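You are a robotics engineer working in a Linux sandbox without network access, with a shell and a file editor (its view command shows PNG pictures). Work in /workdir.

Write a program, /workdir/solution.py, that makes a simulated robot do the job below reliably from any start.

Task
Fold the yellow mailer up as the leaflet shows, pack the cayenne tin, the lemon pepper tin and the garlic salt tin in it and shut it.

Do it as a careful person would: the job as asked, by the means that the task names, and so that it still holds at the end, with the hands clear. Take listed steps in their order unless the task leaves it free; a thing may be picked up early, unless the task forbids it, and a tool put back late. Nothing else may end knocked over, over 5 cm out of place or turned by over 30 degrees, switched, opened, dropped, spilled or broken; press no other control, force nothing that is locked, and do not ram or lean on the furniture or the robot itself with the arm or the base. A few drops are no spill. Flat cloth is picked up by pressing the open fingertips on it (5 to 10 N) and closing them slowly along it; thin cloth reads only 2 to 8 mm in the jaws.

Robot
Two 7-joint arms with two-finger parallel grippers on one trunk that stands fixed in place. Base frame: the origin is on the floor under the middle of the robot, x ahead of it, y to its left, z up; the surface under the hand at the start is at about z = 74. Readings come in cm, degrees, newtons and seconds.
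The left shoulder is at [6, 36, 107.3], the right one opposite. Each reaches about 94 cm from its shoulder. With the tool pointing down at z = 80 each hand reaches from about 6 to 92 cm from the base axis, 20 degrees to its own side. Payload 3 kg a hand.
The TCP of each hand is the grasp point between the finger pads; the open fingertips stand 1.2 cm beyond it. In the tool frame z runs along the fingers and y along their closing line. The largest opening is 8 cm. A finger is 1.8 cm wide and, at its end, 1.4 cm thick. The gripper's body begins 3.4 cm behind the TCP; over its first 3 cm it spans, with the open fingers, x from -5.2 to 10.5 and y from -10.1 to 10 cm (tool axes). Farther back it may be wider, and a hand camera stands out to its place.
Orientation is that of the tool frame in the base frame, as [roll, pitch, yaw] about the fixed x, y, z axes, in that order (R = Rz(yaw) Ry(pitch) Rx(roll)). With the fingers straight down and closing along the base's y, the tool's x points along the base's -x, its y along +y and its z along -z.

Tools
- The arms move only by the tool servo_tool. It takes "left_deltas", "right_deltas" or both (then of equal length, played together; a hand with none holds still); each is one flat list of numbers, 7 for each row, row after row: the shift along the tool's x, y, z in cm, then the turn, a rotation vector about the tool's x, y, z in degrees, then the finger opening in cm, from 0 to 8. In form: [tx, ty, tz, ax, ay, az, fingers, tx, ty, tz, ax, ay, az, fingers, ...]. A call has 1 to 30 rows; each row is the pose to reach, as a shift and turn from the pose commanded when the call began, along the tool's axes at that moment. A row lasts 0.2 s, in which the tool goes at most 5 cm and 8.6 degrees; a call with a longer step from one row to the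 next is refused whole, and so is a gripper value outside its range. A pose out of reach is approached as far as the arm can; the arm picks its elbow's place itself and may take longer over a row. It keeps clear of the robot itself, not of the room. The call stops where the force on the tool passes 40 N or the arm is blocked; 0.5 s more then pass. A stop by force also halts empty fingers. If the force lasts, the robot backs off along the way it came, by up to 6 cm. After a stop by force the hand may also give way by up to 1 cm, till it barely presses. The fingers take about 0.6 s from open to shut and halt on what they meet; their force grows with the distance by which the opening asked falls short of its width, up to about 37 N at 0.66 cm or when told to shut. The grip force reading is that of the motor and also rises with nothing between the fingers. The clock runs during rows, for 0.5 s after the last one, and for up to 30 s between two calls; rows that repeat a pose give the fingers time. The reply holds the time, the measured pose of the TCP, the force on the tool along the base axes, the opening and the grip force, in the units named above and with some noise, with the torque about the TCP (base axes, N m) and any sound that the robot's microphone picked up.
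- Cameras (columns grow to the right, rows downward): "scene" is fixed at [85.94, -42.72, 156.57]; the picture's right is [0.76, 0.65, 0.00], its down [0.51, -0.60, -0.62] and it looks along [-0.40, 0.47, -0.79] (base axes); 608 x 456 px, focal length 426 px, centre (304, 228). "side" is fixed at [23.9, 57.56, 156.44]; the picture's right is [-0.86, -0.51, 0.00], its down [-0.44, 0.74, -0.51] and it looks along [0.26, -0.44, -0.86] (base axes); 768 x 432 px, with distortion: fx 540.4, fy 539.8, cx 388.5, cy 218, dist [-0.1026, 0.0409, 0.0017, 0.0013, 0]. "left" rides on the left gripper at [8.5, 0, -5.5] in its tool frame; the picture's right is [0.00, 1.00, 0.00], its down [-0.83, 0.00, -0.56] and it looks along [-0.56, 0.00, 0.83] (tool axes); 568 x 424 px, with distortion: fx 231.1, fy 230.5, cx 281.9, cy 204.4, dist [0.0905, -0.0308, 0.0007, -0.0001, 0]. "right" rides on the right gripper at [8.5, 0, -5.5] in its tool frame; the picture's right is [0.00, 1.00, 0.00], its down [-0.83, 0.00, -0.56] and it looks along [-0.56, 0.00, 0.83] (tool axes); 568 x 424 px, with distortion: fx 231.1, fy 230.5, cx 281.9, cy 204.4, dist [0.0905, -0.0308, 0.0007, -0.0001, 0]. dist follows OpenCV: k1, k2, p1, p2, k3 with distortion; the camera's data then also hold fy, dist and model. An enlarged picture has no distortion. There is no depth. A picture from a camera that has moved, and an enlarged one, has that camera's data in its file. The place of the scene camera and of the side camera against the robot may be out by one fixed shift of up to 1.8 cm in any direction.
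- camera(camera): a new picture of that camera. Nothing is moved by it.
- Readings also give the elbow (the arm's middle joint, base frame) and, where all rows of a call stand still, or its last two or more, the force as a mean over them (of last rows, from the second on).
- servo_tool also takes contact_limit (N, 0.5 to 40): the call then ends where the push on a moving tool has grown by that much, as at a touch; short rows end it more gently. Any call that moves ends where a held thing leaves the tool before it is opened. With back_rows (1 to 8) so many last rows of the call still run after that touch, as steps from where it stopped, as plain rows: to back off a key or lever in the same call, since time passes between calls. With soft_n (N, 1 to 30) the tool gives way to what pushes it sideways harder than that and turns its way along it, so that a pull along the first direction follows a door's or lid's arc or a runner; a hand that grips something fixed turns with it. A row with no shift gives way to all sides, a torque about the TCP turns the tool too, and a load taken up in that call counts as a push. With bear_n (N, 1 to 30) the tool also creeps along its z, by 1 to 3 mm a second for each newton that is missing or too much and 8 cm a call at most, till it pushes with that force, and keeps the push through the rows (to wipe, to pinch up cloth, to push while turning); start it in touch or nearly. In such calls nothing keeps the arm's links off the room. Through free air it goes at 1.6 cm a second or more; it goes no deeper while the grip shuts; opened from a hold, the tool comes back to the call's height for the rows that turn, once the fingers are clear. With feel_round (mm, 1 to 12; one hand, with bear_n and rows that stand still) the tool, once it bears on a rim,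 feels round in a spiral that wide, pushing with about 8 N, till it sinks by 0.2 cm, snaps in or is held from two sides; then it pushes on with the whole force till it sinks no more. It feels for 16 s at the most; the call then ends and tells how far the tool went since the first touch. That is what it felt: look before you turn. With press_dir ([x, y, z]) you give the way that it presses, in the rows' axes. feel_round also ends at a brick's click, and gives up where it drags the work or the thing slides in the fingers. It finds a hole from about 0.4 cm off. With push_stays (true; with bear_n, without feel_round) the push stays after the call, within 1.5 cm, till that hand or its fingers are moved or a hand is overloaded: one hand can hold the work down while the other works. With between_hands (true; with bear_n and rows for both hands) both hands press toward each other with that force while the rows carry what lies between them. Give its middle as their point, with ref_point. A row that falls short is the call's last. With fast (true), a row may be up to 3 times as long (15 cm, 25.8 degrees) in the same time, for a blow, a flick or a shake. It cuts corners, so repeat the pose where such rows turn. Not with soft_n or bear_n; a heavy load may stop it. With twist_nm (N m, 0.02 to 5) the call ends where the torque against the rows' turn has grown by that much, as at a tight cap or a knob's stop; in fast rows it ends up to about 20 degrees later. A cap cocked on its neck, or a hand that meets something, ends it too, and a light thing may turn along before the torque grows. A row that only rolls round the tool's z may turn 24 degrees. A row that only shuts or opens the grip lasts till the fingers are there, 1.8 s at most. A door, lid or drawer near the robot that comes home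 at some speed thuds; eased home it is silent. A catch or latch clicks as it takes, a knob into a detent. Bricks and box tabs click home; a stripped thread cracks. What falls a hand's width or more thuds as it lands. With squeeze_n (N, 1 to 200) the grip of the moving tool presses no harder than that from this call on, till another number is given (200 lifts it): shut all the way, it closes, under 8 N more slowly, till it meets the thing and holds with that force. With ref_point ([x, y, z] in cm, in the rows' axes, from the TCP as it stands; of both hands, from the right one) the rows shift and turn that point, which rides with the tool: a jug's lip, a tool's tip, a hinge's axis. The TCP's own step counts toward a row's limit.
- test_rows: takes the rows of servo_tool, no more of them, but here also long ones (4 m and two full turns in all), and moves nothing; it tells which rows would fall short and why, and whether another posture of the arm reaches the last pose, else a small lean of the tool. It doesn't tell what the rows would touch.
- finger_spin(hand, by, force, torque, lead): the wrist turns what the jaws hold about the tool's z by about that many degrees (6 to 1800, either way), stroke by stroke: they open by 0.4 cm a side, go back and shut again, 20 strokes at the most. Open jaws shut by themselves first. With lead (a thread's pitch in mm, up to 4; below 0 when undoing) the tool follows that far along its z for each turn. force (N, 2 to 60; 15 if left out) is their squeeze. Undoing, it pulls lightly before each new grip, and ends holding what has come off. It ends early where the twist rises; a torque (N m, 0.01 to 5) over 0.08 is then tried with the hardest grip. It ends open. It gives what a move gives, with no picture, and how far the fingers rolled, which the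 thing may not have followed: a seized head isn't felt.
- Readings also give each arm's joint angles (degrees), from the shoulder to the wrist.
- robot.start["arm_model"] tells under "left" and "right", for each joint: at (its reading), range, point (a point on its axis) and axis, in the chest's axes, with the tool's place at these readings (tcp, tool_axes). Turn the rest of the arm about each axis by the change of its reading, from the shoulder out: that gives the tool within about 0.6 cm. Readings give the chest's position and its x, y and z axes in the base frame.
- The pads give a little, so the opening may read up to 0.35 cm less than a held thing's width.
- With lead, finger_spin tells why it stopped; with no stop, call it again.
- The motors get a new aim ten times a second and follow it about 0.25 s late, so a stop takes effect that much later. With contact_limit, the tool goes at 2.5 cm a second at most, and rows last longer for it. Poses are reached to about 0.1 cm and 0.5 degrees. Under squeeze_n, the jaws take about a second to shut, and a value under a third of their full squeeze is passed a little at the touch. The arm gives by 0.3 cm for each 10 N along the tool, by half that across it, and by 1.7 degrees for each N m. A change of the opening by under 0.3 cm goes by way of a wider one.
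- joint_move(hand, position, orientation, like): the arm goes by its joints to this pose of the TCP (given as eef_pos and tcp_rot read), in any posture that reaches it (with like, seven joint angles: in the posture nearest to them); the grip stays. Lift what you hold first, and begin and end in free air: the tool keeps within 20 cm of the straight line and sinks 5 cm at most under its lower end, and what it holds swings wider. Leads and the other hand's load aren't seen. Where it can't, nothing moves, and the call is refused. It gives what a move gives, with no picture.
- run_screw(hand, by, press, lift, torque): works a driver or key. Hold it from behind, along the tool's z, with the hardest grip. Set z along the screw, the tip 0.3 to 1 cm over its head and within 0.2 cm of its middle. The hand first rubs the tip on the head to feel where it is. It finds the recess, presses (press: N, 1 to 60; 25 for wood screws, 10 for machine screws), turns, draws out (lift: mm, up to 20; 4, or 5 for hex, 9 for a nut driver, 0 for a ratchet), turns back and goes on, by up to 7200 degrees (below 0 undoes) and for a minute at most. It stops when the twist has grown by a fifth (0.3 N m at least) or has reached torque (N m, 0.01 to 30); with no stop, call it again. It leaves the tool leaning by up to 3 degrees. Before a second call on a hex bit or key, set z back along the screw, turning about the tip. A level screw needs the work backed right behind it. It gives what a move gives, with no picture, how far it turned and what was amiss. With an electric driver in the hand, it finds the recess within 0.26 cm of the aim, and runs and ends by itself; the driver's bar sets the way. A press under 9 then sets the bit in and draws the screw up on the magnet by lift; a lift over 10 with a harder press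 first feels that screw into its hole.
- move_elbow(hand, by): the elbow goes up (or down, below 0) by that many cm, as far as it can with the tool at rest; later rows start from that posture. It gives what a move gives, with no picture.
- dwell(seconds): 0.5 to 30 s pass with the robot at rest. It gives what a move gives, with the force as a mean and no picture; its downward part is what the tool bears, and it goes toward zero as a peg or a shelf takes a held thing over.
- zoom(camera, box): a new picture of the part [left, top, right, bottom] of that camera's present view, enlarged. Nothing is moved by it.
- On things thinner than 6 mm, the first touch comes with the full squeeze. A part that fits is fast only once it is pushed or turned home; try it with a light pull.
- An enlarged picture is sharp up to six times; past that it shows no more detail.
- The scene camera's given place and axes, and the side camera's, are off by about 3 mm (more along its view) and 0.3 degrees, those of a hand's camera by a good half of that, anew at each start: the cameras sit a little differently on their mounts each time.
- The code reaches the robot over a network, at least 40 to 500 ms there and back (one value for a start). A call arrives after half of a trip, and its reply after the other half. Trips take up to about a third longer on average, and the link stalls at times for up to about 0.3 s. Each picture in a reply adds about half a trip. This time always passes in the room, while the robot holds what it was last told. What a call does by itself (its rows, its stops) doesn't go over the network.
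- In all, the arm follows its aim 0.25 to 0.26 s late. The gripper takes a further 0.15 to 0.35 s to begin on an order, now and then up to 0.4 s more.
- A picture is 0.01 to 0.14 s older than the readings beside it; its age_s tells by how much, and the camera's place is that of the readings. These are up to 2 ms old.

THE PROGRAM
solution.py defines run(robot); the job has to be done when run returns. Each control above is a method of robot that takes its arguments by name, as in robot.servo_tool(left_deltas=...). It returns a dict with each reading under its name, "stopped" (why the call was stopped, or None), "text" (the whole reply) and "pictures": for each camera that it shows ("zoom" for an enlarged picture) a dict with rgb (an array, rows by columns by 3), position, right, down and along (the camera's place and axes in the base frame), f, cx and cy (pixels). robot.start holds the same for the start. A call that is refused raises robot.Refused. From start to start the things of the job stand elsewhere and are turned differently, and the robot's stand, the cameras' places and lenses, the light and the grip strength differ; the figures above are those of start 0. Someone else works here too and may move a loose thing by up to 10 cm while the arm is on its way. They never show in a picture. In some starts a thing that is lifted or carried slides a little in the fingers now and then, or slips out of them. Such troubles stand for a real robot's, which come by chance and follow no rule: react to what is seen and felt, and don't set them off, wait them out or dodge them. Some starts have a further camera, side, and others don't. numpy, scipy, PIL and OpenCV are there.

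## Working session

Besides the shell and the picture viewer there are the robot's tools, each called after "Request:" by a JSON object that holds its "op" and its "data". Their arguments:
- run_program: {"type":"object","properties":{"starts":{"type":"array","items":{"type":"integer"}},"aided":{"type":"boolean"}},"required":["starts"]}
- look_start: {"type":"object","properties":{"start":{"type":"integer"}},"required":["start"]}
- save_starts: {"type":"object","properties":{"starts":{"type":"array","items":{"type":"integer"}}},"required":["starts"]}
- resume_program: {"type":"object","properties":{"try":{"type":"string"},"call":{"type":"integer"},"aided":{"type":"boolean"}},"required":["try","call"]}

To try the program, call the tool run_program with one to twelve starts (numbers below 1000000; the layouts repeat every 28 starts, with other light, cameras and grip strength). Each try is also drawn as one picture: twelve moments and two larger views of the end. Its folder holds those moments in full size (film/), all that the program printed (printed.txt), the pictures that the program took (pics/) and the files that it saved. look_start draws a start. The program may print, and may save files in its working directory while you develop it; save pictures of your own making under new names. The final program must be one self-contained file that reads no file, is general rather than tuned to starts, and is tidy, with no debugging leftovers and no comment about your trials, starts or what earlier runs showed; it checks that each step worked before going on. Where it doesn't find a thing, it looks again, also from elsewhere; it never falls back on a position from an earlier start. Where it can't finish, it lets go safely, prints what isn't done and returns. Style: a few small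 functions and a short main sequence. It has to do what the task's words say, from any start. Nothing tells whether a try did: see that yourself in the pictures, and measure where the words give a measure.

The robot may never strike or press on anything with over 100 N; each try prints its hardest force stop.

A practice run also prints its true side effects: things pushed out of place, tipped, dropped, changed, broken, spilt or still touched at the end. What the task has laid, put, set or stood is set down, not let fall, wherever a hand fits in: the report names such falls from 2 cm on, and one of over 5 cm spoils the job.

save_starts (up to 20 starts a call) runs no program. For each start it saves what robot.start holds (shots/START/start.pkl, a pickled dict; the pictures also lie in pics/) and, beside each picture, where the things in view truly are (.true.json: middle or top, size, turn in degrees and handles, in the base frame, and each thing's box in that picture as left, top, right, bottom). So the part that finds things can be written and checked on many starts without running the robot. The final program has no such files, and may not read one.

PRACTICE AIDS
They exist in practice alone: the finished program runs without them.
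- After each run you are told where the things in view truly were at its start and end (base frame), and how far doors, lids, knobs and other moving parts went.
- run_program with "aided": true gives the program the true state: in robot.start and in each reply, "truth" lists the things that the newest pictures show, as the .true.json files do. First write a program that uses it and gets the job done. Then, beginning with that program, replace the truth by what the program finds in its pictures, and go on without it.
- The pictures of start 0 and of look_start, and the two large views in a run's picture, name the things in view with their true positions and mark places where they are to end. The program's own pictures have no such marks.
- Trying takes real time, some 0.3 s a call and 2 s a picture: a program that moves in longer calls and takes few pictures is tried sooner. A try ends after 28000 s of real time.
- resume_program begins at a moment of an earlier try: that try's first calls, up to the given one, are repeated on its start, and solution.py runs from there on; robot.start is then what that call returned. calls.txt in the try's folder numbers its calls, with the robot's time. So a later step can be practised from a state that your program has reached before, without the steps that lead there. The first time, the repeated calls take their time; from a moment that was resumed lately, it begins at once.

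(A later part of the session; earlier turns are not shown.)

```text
truly, at the end (base frame, cm): yellow mailer middle [49.1, 21.8, 74.1], turned -90.0 degrees; cayenne tin middle [49.7, 16.5, 75.1], turned 0.0 degrees; yellow mailer inside top [49.5, 21.8, 74.3], turned -90.0 degrees; lemon pepper tin middle [49.5, 27.1, 75.1], turned 0.0 degrees; garlic salt tin middle [49.6, 21.9, 75.1], turned 0.0 degrees; yellow mailer right wall top middle [49.1, 12.3, 80.0], turned to 94.0 degrees (shut 90.0, open 0.0); yellow mailer left wall top middle [49.1, 31.3, 80.1], turned to 84.7 degrees (shut 90.0, open 0.0); yellow mailer right front ear middle [46.0, 12.3, 77.1], turned to 89.4 degrees (shut 90.0, open 0.0); yellow mailer right outer wall middle [49.1, 12.0, 77.1], turned to 89.6 degrees (shut 90.0, open 0.0); yellow mailer left front ear middle [45.9, 31.3, 77.1], turned to 89.4 degrees (shut 90.0, open 0.0); yellow mailer right lid wing middle [49.2, 13.1, 77.7], turned to 89.9 degrees (shut 90.0, open 0.0); yellow mailer right inner wall middle [49.1, 12.7, 77.1], turned to 85.3 degrees (shut 90.0, open 0.0); yellow mailer left outer wall middle [49.1, 31.7, 77.1], turned to 89.5 degrees (shut 90.0, open 0.0); yellow mailer left inner wall middle [49.1, 30.9, 77.2], turned to 94.6 degrees (shut 90.0, open 0.0); yellow mailer left lid wing middle [49.2, 30.4, 77.7], turned to 93.2 degrees (shut 90.0, open 0.0); yellow mailer left back ear middle [51.9, 31.3, 76.9], turned to 89.5 degrees (shut 90.0, open 0.0)
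truly, parts that move: yellow mailer right outer wall turns from 90 (shut) to 0 (open) degrees: -0 at the start, -0 to 90.5 on the way, 89.6 at the end; yellow mailer right wall top turns from 90 (shut) to 0 (open) degrees: -0 at the start, -0 to 94.1 on the way, 94 at the end; yellow mailer right back ear turns from 90 (shut) to 0 (open) degrees: 0 at the start, -19.3 to 143.7 on the way, 89.5 at the end; yellow mailer right inner wall turns from 90 (shut) to 0 (open) degrees: -0 at the start, -0 to 109.3 on the way, 85.3 at the end; yellow mailer right front ear turns from 90 (shut) to 0 (open) degrees: -0 at the start, -0 to 170.7 on the way, 89.4 at the end; yellow mailer back wall turns from 90 (shut) to 0 (open) degrees: -0 at the start, -0 to 143.3 on the way, 91.3 at the end; yellow mailer right lid wing turns from 90 (shut) to 0 (open) degrees: 0 at the start, 0 to 166.1 on the way, 89.9 at the end; yellow mailer front wall turns from 90 (shut) to 0 (open) degrees: 0 at the start, 0 to 97.2 on the way, 84.8 at the end
The mailer is folded, packed and shut.

start 194: the program ran to its end; ended at 653 s after 336 calls; force stops 0; side effects: none; picture: runs/117_start194/film.png
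truly, at the start (base frame, cm): yellow mailer middle [49.0, 23.0, 74.1], turned -88.0 degrees; cayenne tin middle [61.5, -13.7, 75.6], turned 88.0 degrees; yellow mailer inside top [49.4, 23.0, 74.3], turned -88.0 degrees; lemon pepper tin middle [53.0, -13.0, 75.6], turned 83.0 degrees; garlic salt tin middle [44.5, -12.2, 75.6], turned 89.0 degrees; small teal board middle [53.0, -13.0, 74.4], turned 85.0 degrees; yellow mailer front wall middle [40.9, 22.7, 74.1], turned to 0.0 degrees (shut 90.0, open 0.0); yellow mailer back wall middle [57.1, 23.3, 74.1], turned to -0.0 degrees (shut 90.0, open 0.0); yellow mailer right outer wall middle [49.5, 10.2, 74.1], turned to -0.0 degrees (shut 90.0, open 0.0); yellow mailer right front ear middle [41.5, 10.9, 74.1], turned to -0.0 degrees (shut 90.0, open 0.0); yellow mailer right back ear middle [57.4, 11.6, 74.1], turned to 0.0 degrees (shut 90.0, open 0.0); yellow mailer right wall top middle [49.6, 6.9, 74.1], turned to -0.0 degrees (shut 90.0, open 0.0); yellow mailer right inner wall middle [49.8, 3.7, 74.1], turned to -0.0 degrees (shut 90.0, open 0.0); yellow mailer left outer wall middle [48.5, 35.8, 74.1], turned to -0.0 degrees (shut 90.0, open 0.0); yellow mailer left front ear middle [40.6, 34.4, 74.1], turned to -0.0 degrees (shut 90.0, open 0.0); yellow mailer left back ear middle [56.5, 35.0, 74.1], turned to 0.0 degrees (shut 90.0, open 0.0)
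truly, at the end (base frame, cm): yellow mailer middle [50.1, 21.5, 74.1], turned -90.0 degrees; cayenne tin middle [50.5, 16.1, 75.1], turned 0.0 degrees; lemon pepper tin middle [50.7, 26.6, 75.1], turned 0.0 degrees; garlic salt tin middle [50.6, 21.4, 75.1], turned 0.0 degrees; yellow mailer right wall top middle [50.1, 12.0, 80.0], turned to 92.8 degrees (shut 90.0, open 0.0); yellow mailer left wall top middle [50.1, 31.1, 80.1], turned to 87.0 degrees (shut 90.0, open 0.0); yellow mailer right front ear middle [46.9, 12.0, 77.2], turned to 89.4 degrees (shut 90.0, open 0.0); yellow mailer left front ear middle [46.9, 31.1, 77.2], turned to 89.4 degrees (shut 90.0, open 0.0); yellow mailer right outer wall middle [50.1, 11.7, 77.1], turned to 89.5 degrees (shut 90.0, open 0.0); yellow mailer right lid wing middle [50.1, 12.9, 77.7], turned to 92.0 degrees (shut 90.0, open 0.0); yellow mailer right inner wall middle [50.1, 12.4, 77.2], turned to 86.5 degrees (shut 90.0, open 0.0); yellow mailer left outer wall middle [50.1, 31.4, 77.1], turned to 89.5 degrees (shut 90.0, open 0.0); yellow mailer left lid wing middle [50.2, 30.3, 77.7], turned to 89.0 degrees (shut 90.0, open 0.0); yellow mailer left inner wall middle [50.1, 30.7, 77.2], turned to 92.3 degrees (shut 90.0, open 0.0); small teal board middle [53.0, -13.0, 74.4], turned 85.0 degrees; yellow mailer left back ear middle [53.0, 31.0, 76.9], turned to 89.4 degrees (shut 90.0, open 0.0)
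truly, parts that move: yellow mailer front wall turns from 90 (shut) to 0 (open) degrees: 0 at the start, 0 to 96.5 on the way, 84.4 at the end; yellow mailer back wall turns from 90 (shut) to 0 (open) degrees: -0 at the start, -0.1 to 143.9 on the way, 91.3 at the end; yellow mailer right outer wall turns from 90 (shut) to 0 (open) degrees: -0 at the start, -0 to 90.5 on the way, 89.5 at the end; yellow mailer right front ear turns from 90 (shut) to 0 (open) degrees: -0 at the start, -0 to 172 on the way, 89.4 at the end; yellow mailer right back ear turns from 90 (shut) to 0 (open) degrees: 0 at the start, -20.8 to 142.2 on the way, 89.4 at the end; yellow mailer right wall top turns from 90 (shut) to 0 (open) degrees: -0 at the start, -0.1 to 92.8 on the way, 92.8 at the end; yellow mailer right inner wall turns from 90 (shut) to 0 (open) degrees: -0 at the start, -0 to 109.9 on the way, 86.5 at the end; yellow mailer left outer wall turns from 90 (shut) to 0 (open) degrees: -0 at the start, -0 to 90.4 on the way, 89.5 at the end
The mailer is folded, packed and shut.

start 195: the program ran to its end; ended at 710 s after 323 calls; force stops 0; side effects: none; picture: runs/117_start195/film.png
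truly, at the start (base frame, cm): yellow mailer middle [50.4, 28.4, 74.1], turned -40.0 degrees; cayenne tin middle [67.2, -27.3, 75.6], turned 14.0 degrees; yellow mailer inside top [50.6, 28.7, 74.3], turned -40.0 degrees; lemon pepper tin middle [65.5, -19.0, 75.6], turned 9.0 degrees; garlic salt tin middle [63.8, -10.7, 75.6], turned 15.0 degrees; small teal board middle [65.5, -19.0, 74.4], turned 11.0 degrees; yellow mailer back wall middle [55.6, 34.6, 74.1], turned to -0.0 degrees (shut 90.0, open 0.0); yellow mailer lid middle [60.8, 40.6, 74.1], turned to -0.0 degrees (shut 90.0, open 0.0); yellow mailer right back ear middle [64.5, 26.9, 74.1], turned to 0.0 degrees (shut 90.0, open 0.0); yellow mailer left back ear middle [46.6, 42.1, 74.1], turned to 0.0 degrees (shut 90.0, open 0.0); yellow mailer front wall middle [45.2, 22.2, 74.1], turned to 0.0 degrees (shut 90.0, open 0.0); yellow mailer right outer wall middle [60.1, 20.1, 74.1], turned to -0.0 degrees (shut 90.0, open 0.0); yellow mailer left outer wall middle [40.6, 36.7, 74.1], turned to -0.0 degrees (shut 90.0, open 0.0); yellow mailer right lid wing middle [69.0, 33.6, 74.1], turned to 0.0 degrees (shut 90.0, open 0.0); yellow mailer left lid wing middle [52.5, 47.7, 74.1], turned to 0.0 degrees (shut 90.0, open 0.0); yellow mailer right wall top middle [62.6, 18.0, 74.1], turned to -0.0 degrees (shut 90.0, open 0.0)
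truly, at the end (base frame, cm): yellow mailer middle [49.5, 21.8, 74.1], turned -90.0 degrees; cayenne tin middle [49.8, 16.3, 75.1], turned 0.0 degrees; yellow mailer inside top [49.9, 21.8, 74.3], turned -90.0 degrees; lemon pepper tin middle [49.8, 27.1, 75.1], turned 0.0 degrees; garlic salt tin middle [50.2, 21.8, 75.1], turned 0.0 degrees; yellow mailer right wall top middle [49.5, 12.2, 80.0], turned to 93.8 degrees (shut 90.0, open 0.0); yellow mailer left wall top middle [49.4, 31.3, 80.1], turned to 84.4 degrees (shut 90.0, open 0.0); yellow mailer right front ear middle [46.3, 12.2, 77.2], turned to 89.4 degrees (shut 90.0, open 0.0); yellow mailer right outer wall middle [49.5, 11.9, 77.1], turned to 89.5 degrees (shut 90.0, open 0.0); yellow mailer left front ear middle [46.2, 31.2, 77.2], turned to 89.4 degrees (shut 90.0, open 0.0); yellow mailer right lid wing middle [49.6, 13.2, 77.7], turned to 94.0 degrees (shut 90.0, open 0.0); yellow mailer right inner wall middle [49.5, 12.6, 77.1], turned to 85.5 degrees (shut 90.0, open 0.0); yellow mailer left outer wall middle [49.4, 31.6, 77.1], turned to 89.5 degrees (shut 90.0, open 0.0); yellow mailer right back ear middle [52.3, 12.3, 76.9], turned to 89.5 degrees (shut 90.0, open 0.0); yellow mailer left inner wall middle [49.4, 30.9, 77.2], turned to 94.8 degrees (shut 90.0, open 0.0); yellow mailer left lid wing middle [49.5, 30.3, 77.7], turned to 95.0 degrees (shut 90.0, open 0.0)
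truly, parts that move: yellow mailer back wall turns from 90 (shut) to 0 (open) degrees: -0 at the start, -0 to 144.4 on the way, 91.3 at the end; yellow mailer lid turns from 90 (shut) to 0 (open) degrees: -0 at the start, -57.1 to 91.4 on the way, 91.3 at the end; yellow mailer right back ear turns from 90 (shut) to 0 (open) degrees: 0 at the start, -22.4 to 143.7 on the way, 89.5 at the end; yellow mailer left back ear turns from 90 (shut) to 0 (open) degrees: 0 at the start, -22.4 to 143.3 on the way, 89.5 at the end; yellow mailer front wall turns from 90 (shut) to 0 (open) degrees: 0 at the start, 0 to 96.8 on the way, 84.8 at the end; yellow mailer right outer wall turns from 90 (shut) to 0 (open) degrees: -0 at the start, -0 to 90.5 on the way, 89.5 at the end; yellow mailer left outer wall turns from 90 (shut) to 0 (open) degrees: -0 at the start, -0 to 90.4 on the way, 89.5 at the end; yellow mailer right lid wing turns from 90 (shut) to 0 (open) degrees: 0 at the start, 0 to 172 on the way, 94 at the end
The mailer is folded, packed and shut.

start 196: the program ran to its end; ended at 727 s after 342 calls; force stops 1, the hardest at 40 N; side effects: none; picture: runs/117_start196/film.png
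truly, at the start (base frame, cm): yellow mailer middle [40.9, 18.7, 74.1], turned -118.0 degrees; cayenne tin middle [62.7, -19.7, 75.6], turned 156.0 degrees; yellow mailer inside top [41.3, 18.5, 74.3], turned -118.0 degrees; lemon pepper tin middle [58.8, -27.3, 75.6], turned 151.0 degrees; garlic salt tin middle [54.9, -34.8, 75.6], turned 157.0 degrees; yellow mailer leaflet middle [79.9, 16.9, 87.3], turned -103.0 degrees; yellow mailer left lid wing middle [60.2, 20.9, 74.1], turned to 0.0 degrees (shut 90.0, open 0.0); yellow mailer tuck flap middle [61.8, 7.7, 74.1], turned to -0.0 degrees (shut 90.0, open 0.0); yellow mailer lid middle [55.1, 11.3, 74.1], turned to -0.0 degrees (shut 90.0, open 0.0); yellow mailer left back ear middle [53.4, 25.4, 74.1], turned to 0.0 degrees (shut 90.0, open 0.0); small teal board middle [58.8, -27.3, 74.4], turned 153.0 degrees; yellow mailer back wall middle [48.1, 15.0, 74.1], turned to -0.0 degrees (shut 90.0, open 0.0); yellow mailer left outer wall middle [46.9, 30.1, 74.1], turned to -0.0 degrees (shut 90.0, open 0.0); yellow mailer right lid wing middle [50.1, 1.7, 74.1], turned to 0.0 degrees (shut 90.0, open 0.0); yellow mailer left wall top middle [48.4, 33.0, 74.1], turned to -0.0 degrees (shut 90.0, open 0.0); yellow mailer left inner wall middle [49.9, 35.8, 74.1], turned to -0.0 degrees (shut 90.0, open 0.0)
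truly, at the end (base frame, cm): yellow mailer middle [48.9, 21.7, 74.1], turned -90.0 degrees; cayenne tin middle [49.5, 16.2, 75.1], turned 180.0 degrees; yellow mailer inside top [49.3, 21.7, 74.3], turned -90.0 degrees; lemon pepper tin middle [49.6, 27.0, 75.1], turned 179.0 degrees; garlic salt tin middle [49.5, 21.8, 75.1], turned 180.0 degrees; yellow mailer right wall top middle [48.9, 12.1, 80.0], turned to 93.6 degrees (shut 90.0, open 0.0); yellow mailer left wall top middle [48.9, 31.2, 80.1], turned to 86.0 degrees (shut 90.0, open 0.0); yellow mailer right front ear middle [45.7, 12.2, 77.2], turned to 89.4 degrees (shut 90.0, open 0.0); yellow mailer right outer wall middle [48.9, 11.8, 77.1], turned to 89.5 degrees (shut 90.0, open 0.0); yellow mailer right lid wing middle [49.0, 13.0, 77.7], turned to 91.6 degrees (shut 90.0, open 0.0); yellow mailer right inner wall middle [48.9, 12.5, 77.1], turned to 85.7 degrees (shut 90.0, open 0.0); yellow mailer left front ear middle [45.8, 31.2, 77.2], turned to 89.4 degrees (shut 90.0, open 0.0); yellow mailer right back ear middle [51.7, 12.1, 76.9], turned to 89.5 degrees (shut 90.0, open 0.0); yellow mailer left outer wall middle [48.9, 31.5, 77.1], turned to 89.5 degrees (shut 90.0, open 0.0); yellow mailer left inner wall middle [48.9, 30.8, 77.2], turned to 93.3 degrees (shut 90.0, open 0.0); yellow mailer left lid wing middle [49.0, 30.2, 77.7], turned to 93.7 degrees (shut 90.0, open 0.0)
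truly, parts that move: yellow mailer left lid wing turns from 90 (shut) to 0 (open) degrees: 0 at the start, -1.5 to 172 on the way, 93.7 at the end; yellow mailer tuck flap turns from 90 (shut) to 0 (open) degrees: -0 at the start, -0.7 to 115.2 on the way, 88.2 at the end; yellow mailer lid turns from 90 (shut) to 0 (open) degrees: -0 at the start, -57.3 to 91.3 on the way, 91.3 at the end; yellow mailer left back ear turns from 90 (shut) to 0 (open) degrees: 0 at the start, -21.1 to 144.4 on the way, 89.5 at the end; yellow mailer back wall turns from 90 (shut) to 0 (open) degrees: -0 at the start, -0 to 144 on the way, 91.3 at the end; yellow mailer left outer wall turns from 90 (shut) to 0 (open) degrees: -0 at the start, -0 to 90.4 on the way, 89.5 at the end; yellow mailer right lid wing turns from 90 (shut) to 0 (open) degrees: 0 at the start, 0 to 171.8 on the way, 91.6 at the end; yellow mailer left wall top turns from 90 (shut) to 0 (open) degrees: -0 at the start, -0.1 to 90.7 on the way, 86 at the end
The mailer is folded, packed and shut.

start 197: the program ran to its end; ended at 656 s after 340 calls; force stops 0; side effects: none; picture: runs/117_start197/film.png
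truly, at the start (base frame, cm): yellow mailer middle [50.5, 23.7, 74.1], turned -121.0 degrees; cayenne tin middle [75.1, -13.7, 75.6], turned 105.0 degrees; yellow mailer inside top [50.9, 23.5, 74.3], turned -121.0 degrees; lemon pepper tin middle [66.8, -15.5, 75.6], turned 100.0 degrees; garlic salt tin middle [58.5, -17.4, 75.6], turned 106.0 degrees; yellow mailer left outer wall middle [57.1, 34.7, 74.1], turned to -0.0 degrees (shut 90.0, open 0.0); yellow mailer left back ear middle [63.4, 29.7, 74.1], turned to 0.0 degrees (shut 90.0, open 0.0); yellow mailer left wall top middle [58.8, 37.6, 74.1], turned to -0.0 degrees (shut 90.0, open 0.0); yellow mailer left inner wall middle [60.4, 40.3, 74.1], turned to -0.0 degrees (shut 90.0, open 0.0); yellow mailer left front ear middle [49.7, 37.9, 74.1], turned to -0.0 degrees (shut 90.0, open 0.0); yellow mailer left lid wing middle [69.9, 24.8, 74.1], turned to 0.0 degrees (shut 90.0, open 0.0); yellow mailer back wall middle [57.5, 19.6, 74.1], turned to -0.0 degrees (shut 90.0, open 0.0); yellow mailer lid middle [64.3, 15.5, 74.1], turned to -0.0 degrees (shut 90.0, open 0.0); yellow mailer front wall middle [43.6, 27.9, 74.1], turned to 0.0 degrees (shut 90.0, open 0.0); yellow mailer leaflet middle [88.9, 27.3, 87.3], turned -79.0 degrees; yellow mailer tuck flap middle [70.8, 11.6, 74.1], turned to -0.0 degrees (shut 90.0, open 0.0)
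truly, at the end (base frame, cm): yellow mailer middle [49.9, 21.7, 74.1], turned -90.0 degrees; cayenne tin middle [50.5, 16.3, 75.1], turned 0.0 degrees; yellow mailer inside top [50.3, 21.7, 74.3], turned -90.0 degrees; lemon pepper tin middle [50.3, 27.0, 75.1], turned 0.0 degrees; garlic salt tin middle [50.3, 21.7, 75.1], turned 0.0 degrees; yellow mailer right wall top middle [49.9, 12.2, 80.0], turned to 93.4 degrees (shut 90.0, open 0.0); yellow mailer left wall top middle [49.9, 31.3, 80.1], turned to 86.5 degrees (shut 90.0, open 0.0); yellow mailer right front ear middle [46.8, 12.2, 77.2], turned to 89.5 degrees (shut 90.0, open 0.0); yellow mailer right outer wall middle [49.9, 11.9, 77.1], turned to 89.5 degrees (shut 90.0, open 0.0); yellow mailer right lid wing middle [50.0, 13.1, 77.7], turned to 91.3 degrees (shut 90.0, open 0.0); yellow mailer left front ear middle [46.7, 31.2, 77.2], turned to 89.4 degrees (shut 90.0, open 0.0); yellow mailer right inner wall middle [49.9, 12.6, 77.1], turned to 85.9 degrees (shut 90.0, open 0.0); yellow mailer left outer wall middle [49.9, 31.6, 77.1], turned to 89.5 degrees (shut 90.0, open 0.0); yellow mailer right back ear middle [52.8, 12.2, 76.9], turned to 89.4 degrees (shut 90.0, open 0.0); yellow mailer left inner wall middle [49.9, 30.9, 77.2], turned to 92.8 degrees (shut 90.0, open 0.0); yellow mailer left lid wing middle [50.0, 30.4, 77.7], turned to 91.3 degrees (shut 90.0, open 0.0)
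truly, parts that move: yellow mailer left outer wall turns from 90 (shut) to 0 (open) degrees: -0 at the start, -0 to 90.5 on the way, 89.5 at the end; yellow mailer left back ear turns from 90 (shut) to 0 (open) degrees: 0 at the start, -23.6 to 143.4 on the way, 89.5 at the end; yellow mailer left wall top turns from 90 (shut) to 0 (open) degrees: -0 at the start, -0 to 90.3 on the way, 86.5 at the end; yellow mailer left inner wall turns from 90 (shut) to 0 (open) degrees: -0 at the start, -0 to 110.4 on the way, 92.8 at the end; yellow mailer left front ear turns from 90 (shut) to 0 (open) degrees: -0 at the start, -0 to 172 on the way, 89.4 at the end; yellow mailer left lid wing turns from 90 (shut) to 0 (open) degrees: 0 at the start, -0.5 to 168 on the way, 91.3 at the end; yellow mailer back wall turns from 90 (shut) to 0 (open) degrees: -0 at the start, -0 to 144.9 on the way, 91.3 at the end; yellow mailer lid turns from 90 (shut) to 0 (open) degrees: -0 at the start, -57.4 to 90.8 on the way, 90.7 at the end
The mailer is folded, packed and shut.

start 198: the program ran to its end; ended at 623 s after 325 calls; force stops 1, the hardest at 40 N; side effects: none; picture: runs/117_start198/film.png
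truly, at the start (base frame, cm): yellow mailer middle [58.0, 17.5, 74.1], turned -17.0 degrees; cayenne tin middle [67.7, -23.8, 75.6], turned 36.0 degrees; yellow mailer inside top [58.1, 17.9, 74.3], turned -17.0 degrees; lemon pepper tin middle [63.0, -16.7, 75.6], turned 31.0 degrees; garlic salt tin middle [58.3, -9.6, 75.6], turned 37.0 degrees; yellow mailer back wall middle [60.3, 25.2, 74.1], turned to -0.0 degrees (shut 90.0, open 0.0); yellow mailer left back ear middle [49.1, 28.5, 74.1], turned to 0.0 degrees (shut 90.0, open 0.0); yellow mailer left outer wall middle [45.7, 21.2, 74.1], turned to -0.0 degrees (shut 90.0, open 0.0); small teal board middle [63.0, -16.7, 74.4], turned 33.0 degrees; yellow mailer left wall top middle [42.6, 22.2, 74.1], turned to -0.0 degrees (shut 90.0, open 0.0); yellow mailer left lid wing middle [52.3, 36.0, 74.1], turned to 0.0 degrees (shut 90.0, open 0.0); yellow mailer lid middle [62.7, 32.8, 74.1], turned to -0.0 degrees (shut 90.0, open 0.0); yellow mailer front wall middle [55.6, 9.8, 74.1], turned to 0.0 degrees (shut 90.0, open 0.0); yellow mailer left inner wall middle [39.5, 23.1, 74.1], turned to -0.0 degrees (shut 90.0, open 0.0); yellow mailer left front ear middle [44.4, 13.3, 74.1], turned to -0.0 degrees (shut 90.0, open 0.0); yellow mailer right back ear middle [71.5, 21.6, 74.1], turned to 0.0 degrees (shut 90.0, open 0.0)
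truly, at the end (base frame, cm): yellow mailer middle [49.8, 21.6, 74.1], turned -90.0 degrees; cayenne tin middle [50.4, 16.4, 75.1], turned 1.0 degrees; lemon pepper tin middle [50.2, 27.1, 75.1], turned 1.0 degrees; garlic salt tin middle [50.3, 21.7, 75.1], turned 0.0 degrees; yellow mailer right wall top middle [49.8, 12.1, 80.0], turned to 93.7 degrees (shut 90.0, open 0.0); yellow mailer left wall top middle [49.8, 31.1, 80.1], turned to 86.1 degrees (shut 90.0, open 0.0); yellow mailer right front ear middle [46.6, 12.1, 77.2], turned to 89.4 degrees (shut 90.0, open 0.0); yellow mailer right outer wall middle [49.8, 11.8, 77.1], turned to 89.6 degrees (shut 90.0, open 0.0); yellow mailer right lid wing middle [49.9, 13.0, 77.7], turned to 92.7 degrees (shut 90.0, open 0.0); yellow mailer right inner wall middle [49.8, 12.5, 77.1], turned to 85.6 degrees (shut 90.0, open 0.0); yellow mailer left front ear middle [46.6, 31.1, 77.2], turned to 89.4 degrees (shut 90.0, open 0.0); yellow mailer left outer wall middle [49.8, 31.5, 77.1], turned to 89.5 degrees (shut 90.0, open 0.0); yellow mailer right back ear middle [52.6, 12.1, 76.9], turned to 89.5 degrees (shut 90.0, open 0.0); yellow mailer left inner wall middle [49.8, 30.8, 77.2], turned to 93.2 degrees (shut 90.0, open 0.0); yellow mailer left lid wing middle [49.9, 30.2, 77.7], turned to 93.7 degrees (shut 90.0, open 0.0); yellow mailer lid middle [49.8, 21.6, 79.9], turned to 90.9 degrees (shut 90.0, open 0.0)
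truly, parts that move: yellow mailer back wall turns from 90 (shut) to 0 (open) degrees: -0 at the start, -0 to 143.2 on the way, 91.3 at the end; yellow mailer left back ear turns from 90 (shut) to 0 (open) degrees: 0 at the start, -18.9 to 145.1 on the way, 89.5 at the end; yellow mailer left outer wall turns from 90 (shut) to 0 (open) degrees: -0 at the start, -0 to 90.5 on the way, 89.5 at the end; yellow mailer left wall top turns from 90 (shut) to 0 (open) degrees: -0 at the start, -0 to 89.6 on the way, 86.1 at the end; yellow mailer left lid wing turns from 90 (shut) to 0 (open) degrees: 0 at the start, -0.3 to 172 on the way, 93.7 at the end; yellow mailer lid turns from 90 (shut) to 0 (open) degrees: -0 at the start, -55.3 to 90.9 on the way, 90.9 at the end; yellow mailer front wall turns from 90 (shut) to 0 (open) degrees: 0 at the start, 0 to 97.2 on the way, 84.7 at the end; yellow mailer left inner wall turns from 90 (shut) to 0 (open) degrees: -0 at the start, -0 to 109.8 on the way, 93.2 at the end
The mailer is folded, packed and shut.

start 202: the program ran to its end; ended at 676 s after 376 calls; force stops 0; side effects: none; picture: runs/117_start202/film.png
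truly, at the start (base frame, cm): yellow mailer middle [52.0, 25.0, 74.1], turned -64.0 degrees; cayenne tin middle [86.7, -9.2, 75.6], turned 148.0 degrees; yellow mailer inside top [52.3, 25.2, 74.3], turned -64.0 degrees; lemon pepper tin middle [81.8, -16.2, 75.6], turned 143.0 degrees; garlic salt tin middle [76.9, -23.1, 75.6], turned 149.0 degrees; yellow mailer back wall middle [59.3, 28.6, 74.1], turned to -0.0 degrees (shut 90.0, open 0.0); yellow mailer right back ear middle [64.2, 17.9, 74.1], turned to 0.0 degrees (shut 90.0, open 0.0); yellow mailer right outer wall middle [57.5, 13.5, 74.1], turned to -0.0 degrees (shut 90.0, open 0.0); yellow mailer front wall middle [44.7, 21.5, 74.1], turned to 0.0 degrees (shut 90.0, open 0.0); yellow mailer lid middle [66.4, 32.0, 74.1], turned to -0.0 degrees (shut 90.0, open 0.0); yellow mailer left back ear middle [54.0, 39.1, 74.1], turned to 0.0 degrees (shut 90.0, open 0.0); yellow mailer right wall top middle [59.0, 10.6, 74.1], turned to -0.0 degrees (shut 90.0, open 0.0); yellow mailer right front ear middle [49.9, 11.0, 74.1], turned to -0.0 degrees (shut 90.0, open 0.0); yellow mailer left outer wall middle [46.4, 36.6, 74.1], turned to -0.0 degrees (shut 90.0, open 0.0); yellow mailer right lid wing middle [71.2, 22.3, 74.1], turned to 0.0 degrees (shut 90.0, open 0.0); yellow mailer right inner wall middle [60.4, 7.7, 74.1], turned to -0.0 degrees (shut 90.0, open 0.0)
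truly, at the end (base frame, cm): yellow mailer middle [49.7, 21.0, 74.1], turned -90.0 degrees; cayenne tin middle [50.1, 15.7, 75.1], turned -179.0 degrees; yellow mailer inside top [50.1, 21.0, 74.3], turned -90.0 degrees; lemon pepper tin middle [50.2, 26.4, 75.1], turned -179.0 degrees; garlic salt tin middle [50.4, 21.0, 75.1], turned -180.0 degrees; yellow mailer right wall top middle [49.7, 11.5, 80.0], turned to 93.2 degrees (shut 90.0, open 0.0); yellow mailer left wall top middle [49.6, 30.5, 80.1], turned to 85.7 degrees (shut 90.0, open 0.0); yellow mailer right front ear middle [46.6, 11.5, 77.2], turned to 89.4 degrees (shut 90.0, open 0.0); yellow mailer right outer wall middle [49.7, 11.2, 77.1], turned to 89.6 degrees (shut 90.0, open 0.0); yellow mailer right lid wing middle [49.8, 12.4, 77.7], turned to 91.7 degrees (shut 90.0, open 0.0); yellow mailer left front ear middle [46.4, 30.5, 77.2], turned to 89.4 degrees (shut 90.0, open 0.0); yellow mailer right inner wall middle [49.7, 11.9, 77.1], turned to 86.1 degrees (shut 90.0, open 0.0); yellow mailer left outer wall middle [49.6, 30.9, 77.1], turned to 89.5 degrees (shut 90.0, open 0.0); yellow mailer right back ear middle [52.6, 11.5, 76.9], turned to 89.5 degrees (shut 90.0, open 0.0); yellow mailer left inner wall middle [49.6, 30.1, 77.2], turned to 93.6 degrees (shut 90.0, open 0.0); yellow mailer left lid wing middle [49.7, 29.6, 77.7], turned to 92.5 degrees (shut 90.0, open 0.0)
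truly, parts that move: yellow mailer back wall turns from 90 (shut) to 0 (open) degrees: -0 at the start, -0.1 to 143.8 on the way, 91.3 at the end; yellow mailer right back ear turns from 90 (shut) to 0 (open) degrees: 0 at the start, -20.7 to 145.7 on the way, 89.5 at the end; yellow mailer right outer wall turns from 90 (shut) to 0 (open) degrees: -0 at the start, -0 to 90.5 on the way, 89.6 at the end; yellow mailer front wall turns from 90 (shut) to 0 (open) degrees: 0 at the start, 0 to 96.9 on the way, 84.6 at the end; yellow mailer lid turns from 90 (shut) to 0 (open) degrees: -0 at the start, -57.4 to 91.3 on the way, 91.3 at the end; yellow mailer left back ear turns from 90 (shut) to 0 (open) degrees: 0 at the start, -20.7 to 142.8 on the way, 89.5 at the end; yellow mailer right wall top turns from 90 (shut) to 0 (open) degrees: -0 at the start, -0 to 93.5 on the way, 93.2 at the end; yellow mailer right front ear turns from 90 (shut) to 0 (open) degrees: -0 at the start, -0 to 172 on the way, 89.4 at the end
The mailer is folded, packed and shut.
```

```bash
cd /workdir && python3 - <<'E'
import glob
from PIL import Image, ImageDraw
ds=sorted(glob.glob('runs/117_*')); im=Image.new('RGB',(6*290,4*250))
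for i,d in enumerate(ds):
    for k,(c,box) in enumerate((('right',(130,90,440,357)),('left',(150,160,400,375)))):
        a=Image.open(sorted(glob.glob(d+'/pics/*_%s.png'%c))[-1]).crop(box).resize((290,250)).point(lambda v:min(255,int(v*1.3))); ImageDraw.Draw(a).text((3,3),d[-3:],fill=(255,0,255))
        im.paste(a,(290*(i%6),250*(2*(i//6)+k)))
im.save('/tmp/m.png')
E
cmp solution.py final_v5.py && cmp solution.py runs/117_start202/solution.py && echo same
```

```text
same
```

View /tmp/m.png

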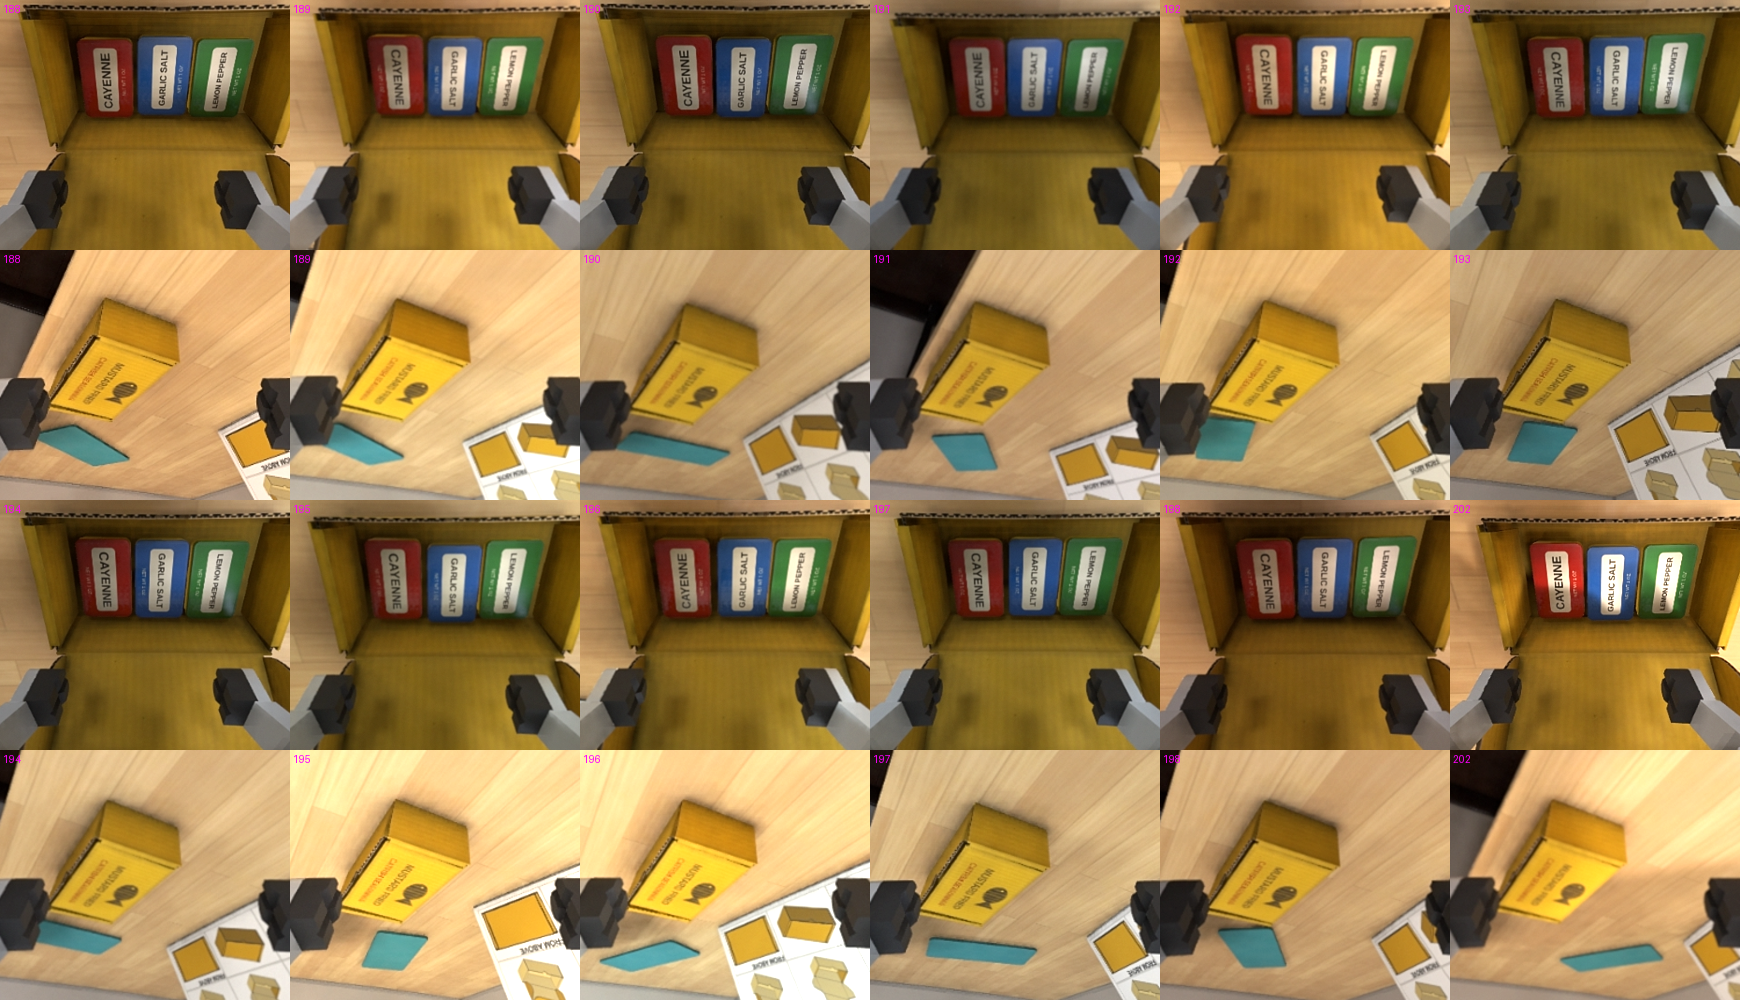

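Request:
{"op": "run_program", "data": {"starts": [199,200,201,203,205,207,208,209,211,212,213,215]}}

```text
start 199: the program ran to its end; ended at 659 s after 347 calls; force stops 1, the hardest at 40 N; side effects: none; picture: runs/118_start199/film.png
truly, at the start (base frame, cm): yellow mailer middle [56.6, 11.5, 74.1], turned -73.0 degrees; cayenne tin middle [50.7, -16.7, 75.6], turned -153.0 degrees; yellow mailer inside top [57.0, 11.6, 74.3], turned -73.0 degrees; lemon pepper tin middle [54.1, -24.5, 75.6], turned -158.0 degrees; garlic salt tin middle [57.5, -32.3, 75.6], turned -152.0 degrees; yellow mailer back wall middle [64.4, 13.9, 74.1], turned to -0.0 degrees (shut 90.0, open 0.0); yellow mailer lid middle [72.0, 16.2, 74.1], turned to -0.0 degrees (shut 90.0, open 0.0); yellow mailer right back ear middle [67.7, 2.6, 74.1], turned to 0.0 degrees (shut 90.0, open 0.0); yellow mailer right lid wing middle [75.2, 5.8, 74.1], turned to 0.0 degrees (shut 90.0, open 0.0); yellow mailer tuck flap middle [79.2, 18.4, 74.1], turned to -0.0 degrees (shut 90.0, open 0.0); yellow mailer left back ear middle [60.8, 25.1, 74.1], turned to 0.0 degrees (shut 90.0, open 0.0); yellow mailer left lid wing middle [68.8, 26.6, 74.1], turned to 0.0 degrees (shut 90.0, open 0.0); yellow mailer right outer wall middle [60.4, -0.7, 74.1], turned to -0.0 degrees (shut 90.0, open 0.0); yellow mailer right wall top middle [61.3, -3.9, 74.1], turned to -0.0 degrees (shut 90.0, open 0.0); yellow mailer left outer wall middle [52.9, 23.8, 74.1], turned to -0.0 degrees (shut 90.0, open 0.0); yellow mailer front wall middle [48.9, 9.2, 74.1], turned to 0.0 degrees (shut 90.0, open 0.0)
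truly, at the end (base frame, cm): yellow mailer middle [50.1, 21.5, 74.1], turned -90.0 degrees; cayenne tin middle [50.7, 16.0, 75.1], turned -179.0 degrees; yellow mailer inside top [50.5, 21.5, 74.3], turned -90.0 degrees; lemon pepper tin middle [50.6, 26.9, 75.1], turned -179.0 degrees; garlic salt tin middle [50.7, 21.5, 75.1], turned 180.0 degrees; yellow mailer right wall top middle [50.1, 12.0, 80.0], turned to 93.9 degrees (shut 90.0, open 0.0); yellow mailer left wall top middle [50.1, 31.0, 80.1], turned to 82.9 degrees (shut 90.0, open 0.0); yellow mailer right front ear middle [47.0, 12.0, 77.2], turned to 89.4 degrees (shut 90.0, open 0.0); yellow mailer right outer wall middle [50.1, 11.7, 77.1], turned to 89.6 degrees (shut 90.0, open 0.0); yellow mailer right lid wing middle [50.2, 12.9, 77.7], turned to 92.3 degrees (shut 90.0, open 0.0); yellow mailer left front ear middle [46.9, 31.0, 77.2], turned to 89.4 degrees (shut 90.0, open 0.0); yellow mailer right inner wall middle [50.1, 12.4, 77.1], turned to 85.4 degrees (shut 90.0, open 0.0); yellow mailer left outer wall middle [50.1, 31.4, 77.1], turned to 89.6 degrees (shut 90.0, open 0.0); yellow mailer left inner wall middle [50.1, 30.6, 77.3], turned to 96.3 degrees (shut 90.0, open 0.0); yellow mailer left lid wing middle [50.2, 30.1, 77.7], turned to 92.2 degrees (shut 90.0, open 0.0); yellow mailer left back ear middle [52.9, 31.0, 76.9], turned to 89.5 degrees (shut 90.0, open 0.0)
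truly, parts that move: yellow mailer back wall turns from 90 (shut) to 0 (open) degrees: -0 at the start, -0 to 145.1 on the way, 91.3 at the end; yellow mailer lid turns from 90 (shut) to 0 (open) degrees: -0 at the start, -57.6 to 90.7 on the way, 90.7 at the end; yellow mailer right back ear turns from 90 (shut) to 0 (open) degrees: 0 at the start, -24.3 to 139.4 on the way, 89.5 at the end; yellow mailer right lid wing turns from 90 (shut) to 0 (open) degrees: 0 at the start, 0 to 172 on the way, 92.3 at the end; yellow mailer tuck flap turns from 90 (shut) to 0 (open) degrees: -0 at the start, -0.8 to 110.6 on the way, 88.7 at the end; yellow mailer left back ear turns from 90 (shut) to 0 (open) degrees: 0 at the start, -24.3 to 143.7 on the way, 89.5 at the end; yellow mailer left lid wing turns from 90 (shut) to 0 (open) degrees: 0 at the start, -1.5 to 170.6 on the way, 92.2 at the end; yellow mailer right outer wall turns from 90 (shut) to 0 (open) degrees: -0 at the start, -0 to 90.7 on the way, 89.6 at the end
The mailer is folded, packed and shut.

start 200: the program ran to its end; ended at 617 s after 322 calls; force stops 0; side effects: none; picture: runs/118_start200/film.png
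truly, at the start (base frame, cm): yellow mailer middle [49.7, 20.1, 74.1], turned -104.0 degrees; cayenne tin middle [49.2, -13.6, 75.6], turned 179.0 degrees; yellow mailer inside top [50.1, 20.0, 74.3], turned -104.0 degrees; lemon pepper tin middle [48.6, -22.1, 75.6], turned 174.0 degrees; garlic salt tin middle [48.0, -30.6, 75.6], turned -180.0 degrees; small teal board middle [48.6, -22.1, 74.4], turned 176.0 degrees; yellow mailer lid middle [65.3, 16.3, 74.1], turned to -0.0 degrees (shut 90.0, open 0.0); yellow mailer back wall middle [57.6, 18.2, 74.1], turned to -0.0 degrees (shut 90.0, open 0.0); yellow mailer left lid wing middle [67.9, 26.8, 74.1], turned to 0.0 degrees (shut 90.0, open 0.0); yellow mailer tuck flap middle [72.6, 14.5, 74.1], turned to -0.0 degrees (shut 90.0, open 0.0); yellow mailer left back ear middle [60.2, 29.6, 74.1], turned to 0.0 degrees (shut 90.0, open 0.0); yellow mailer right lid wing middle [62.7, 5.8, 74.1], turned to 0.0 degrees (shut 90.0, open 0.0); yellow mailer leaflet middle [90.6, 16.4, 87.3], turned -81.0 degrees; yellow mailer right back ear middle [54.6, 6.8, 74.1], turned to 0.0 degrees (shut 90.0, open 0.0); yellow mailer left outer wall middle [52.7, 32.5, 74.1], turned to -0.0 degrees (shut 90.0, open 0.0); yellow mailer left wall top middle [53.5, 35.7, 74.1], turned to -0.0 degrees (shut 90.0, open 0.0)
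truly, at the end (base frame, cm): yellow mailer middle [49.9, 21.6, 74.1], turned -90.0 degrees; cayenne tin middle [50.4, 16.2, 75.1], turned 180.0 degrees; yellow mailer inside top [50.3, 21.6, 74.3], turned -90.0 degrees; lemon pepper tin middle [50.2, 26.9, 75.1], turned -179.0 degrees; garlic salt tin middle [50.3, 21.7, 75.1], turned -180.0 degrees; yellow mailer right wall top middle [49.9, 12.1, 80.0], turned to 94.0 degrees (shut 90.0, open 0.0); yellow mailer left wall top middle [49.8, 31.1, 80.1], turned to 84.4 degrees (shut 90.0, open 0.0); yellow mailer right front ear middle [46.7, 12.1, 77.1], turned to 89.4 degrees (shut 90.0, open 0.0); yellow mailer right outer wall middle [49.9, 11.7, 77.1], turned to 89.6 degrees (shut 90.0, open 0.0); yellow mailer left front ear middle [46.6, 31.1, 77.1], turned to 89.4 degrees (shut 90.0, open 0.0); yellow mailer right lid wing middle [50.0, 13.0, 77.7], turned to 92.0 degrees (shut 90.0, open 0.0); yellow mailer right inner wall middle [49.9, 12.5, 77.1], turned to 85.3 degrees (shut 90.0, open 0.0); yellow mailer left outer wall middle [49.8, 31.4, 77.1], turned to 89.5 degrees (shut 90.0, open 0.0); yellow mailer left lid wing middle [49.9, 30.3, 77.8], turned to 90.4 degrees (shut 90.0, open 0.0); yellow mailer left inner wall middle [49.8, 30.7, 77.2], turned to 94.9 degrees (shut 90.0, open 0.0); yellow mailer right back ear middle [52.7, 12.1, 76.9], turned to 89.5 degrees (shut 90.0, open 0.0)
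truly, parts that move: yellow mailer lid turns from 90 (shut) to 0 (open) degrees: -0 at the start, -56.9 to 90.5 on the way, 90.4 at the end; yellow mailer back wall turns from 90 (shut) to 0 (open) degrees: -0 at the start, -0 to 144.1 on the way, 91.3 at the end; yellow mailer left lid wing turns from 90 (shut) to 0 (open) degrees: 0 at the start, -1.5 to 165.3 on the way, 90.4 at the end; yellow mailer tuck flap turns from 90 (shut) to 0 (open) degrees: -0 at the start, -0.6 to 113.7 on the way, 88.9 at the end; yellow mailer left back ear turns from 90 (shut) to 0 (open) degrees: 0 at the start, -21.5 to 142.4 on the way, 89.5 at the end; yellow mailer right lid wing turns from 90 (shut) to 0 (open) degrees: 0 at the start, 0 to 172 on the way, 92 at the end; yellow mailer right back ear turns from 90 (shut) to 0 (open) degrees: 0 at the start, -21.5 to 141.2 on the way, 89.5 at the end; yellow mailer left outer wall turns from 90 (shut) to 0 (open) degrees: -0 at the start, -0 to 90.5 on the way, 89.5 at the end
The mailer is folded, packed and shut.

start 201: the program ran to its end; ended at 651 s after 317 calls; force stops 1, the hardest at 40 N; side effects: none; picture: runs/118_start201/film.png
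truly, at the start (base frame, cm): yellow mailer middle [43.7, 19.5, 74.1], turned -26.0 degrees; cayenne tin middle [39.0, -8.6, 75.6], turned -139.0 degrees; yellow mailer inside top [43.8, 19.8, 74.3], turned -26.0 degrees; lemon pepper tin middle [44.2, -15.3, 75.6], turned -144.0 degrees; garlic salt tin middle [49.4, -22.0, 75.6], turned -138.0 degrees; yellow mailer leaflet middle [78.9, 28.2, 87.3], turned -101.0 degrees; yellow mailer right lid wing middle [60.4, 29.1, 74.1], turned to 0.0 degrees (shut 90.0, open 0.0); yellow mailer right back ear middle [57.7, 21.5, 74.1], turned to 0.0 degrees (shut 90.0, open 0.0); small teal board middle [44.2, -15.3, 74.4], turned -142.0 degrees; yellow mailer right outer wall middle [55.2, 13.9, 74.1], turned to -0.0 degrees (shut 90.0, open 0.0); yellow mailer right wall top middle [58.1, 12.4, 74.1], turned to -0.0 degrees (shut 90.0, open 0.0); yellow mailer lid middle [50.7, 33.9, 74.1], turned to -0.0 degrees (shut 90.0, open 0.0); yellow mailer right inner wall middle [61.0, 11.0, 74.1], turned to -0.0 degrees (shut 90.0, open 0.0); yellow mailer back wall middle [47.2, 26.8, 74.1], turned to -0.0 degrees (shut 90.0, open 0.0); yellow mailer tuck flap middle [54.0, 40.7, 74.1], turned to -0.0 degrees (shut 90.0, open 0.0); yellow mailer right front ear middle [50.7, 7.2, 74.1], turned to -0.0 degrees (shut 90.0, open 0.0)
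truly, at the end (base frame, cm): yellow mailer middle [46.8, 21.6, 74.1], turned -90.0 degrees; cayenne tin middle [47.4, 16.1, 75.1], turned 180.0 degrees; yellow mailer inside top [47.2, 21.6, 74.3], turned -90.0 degrees; lemon pepper tin middle [47.3, 26.9, 75.1], turned 179.0 degrees; garlic salt tin middle [47.5, 21.6, 75.1], turned 180.0 degrees; yellow mailer right wall top middle [46.7, 12.1, 80.0], turned to 93.4 degrees (shut 90.0, open 0.0); yellow mailer left wall top middle [46.9, 31.1, 80.1], turned to 86.6 degrees (shut 90.0, open 0.0); yellow mailer right front ear middle [43.6, 12.1, 77.2], turned to 89.4 degrees (shut 90.0, open 0.0); yellow mailer right outer wall middle [46.7, 11.7, 77.1], turned to 89.5 degrees (shut 90.0, open 0.0); yellow mailer left front ear middle [43.7, 31.1, 77.2], turned to 89.4 degrees (shut 90.0, open 0.0); yellow mailer right lid wing middle [46.8, 12.9, 77.7], turned to 89.4 degrees (shut 90.0, open 0.0); yellow mailer right inner wall middle [46.8, 12.5, 77.1], turned to 85.9 degrees (shut 90.0, open 0.0); yellow mailer left outer wall middle [46.9, 31.5, 77.1], turned to 89.5 degrees (shut 90.0, open 0.0); yellow mailer right back ear middle [49.6, 12.1, 76.9], turned to 89.4 degrees (shut 90.0, open 0.0); yellow mailer left lid wing middle [46.9, 30.3, 77.7], turned to 89.6 degrees (shut 90.0, open 0.0); yellow mailer left inner wall middle [46.9, 30.7, 77.2], turned to 92.7 degrees (shut 90.0, open 0.0)
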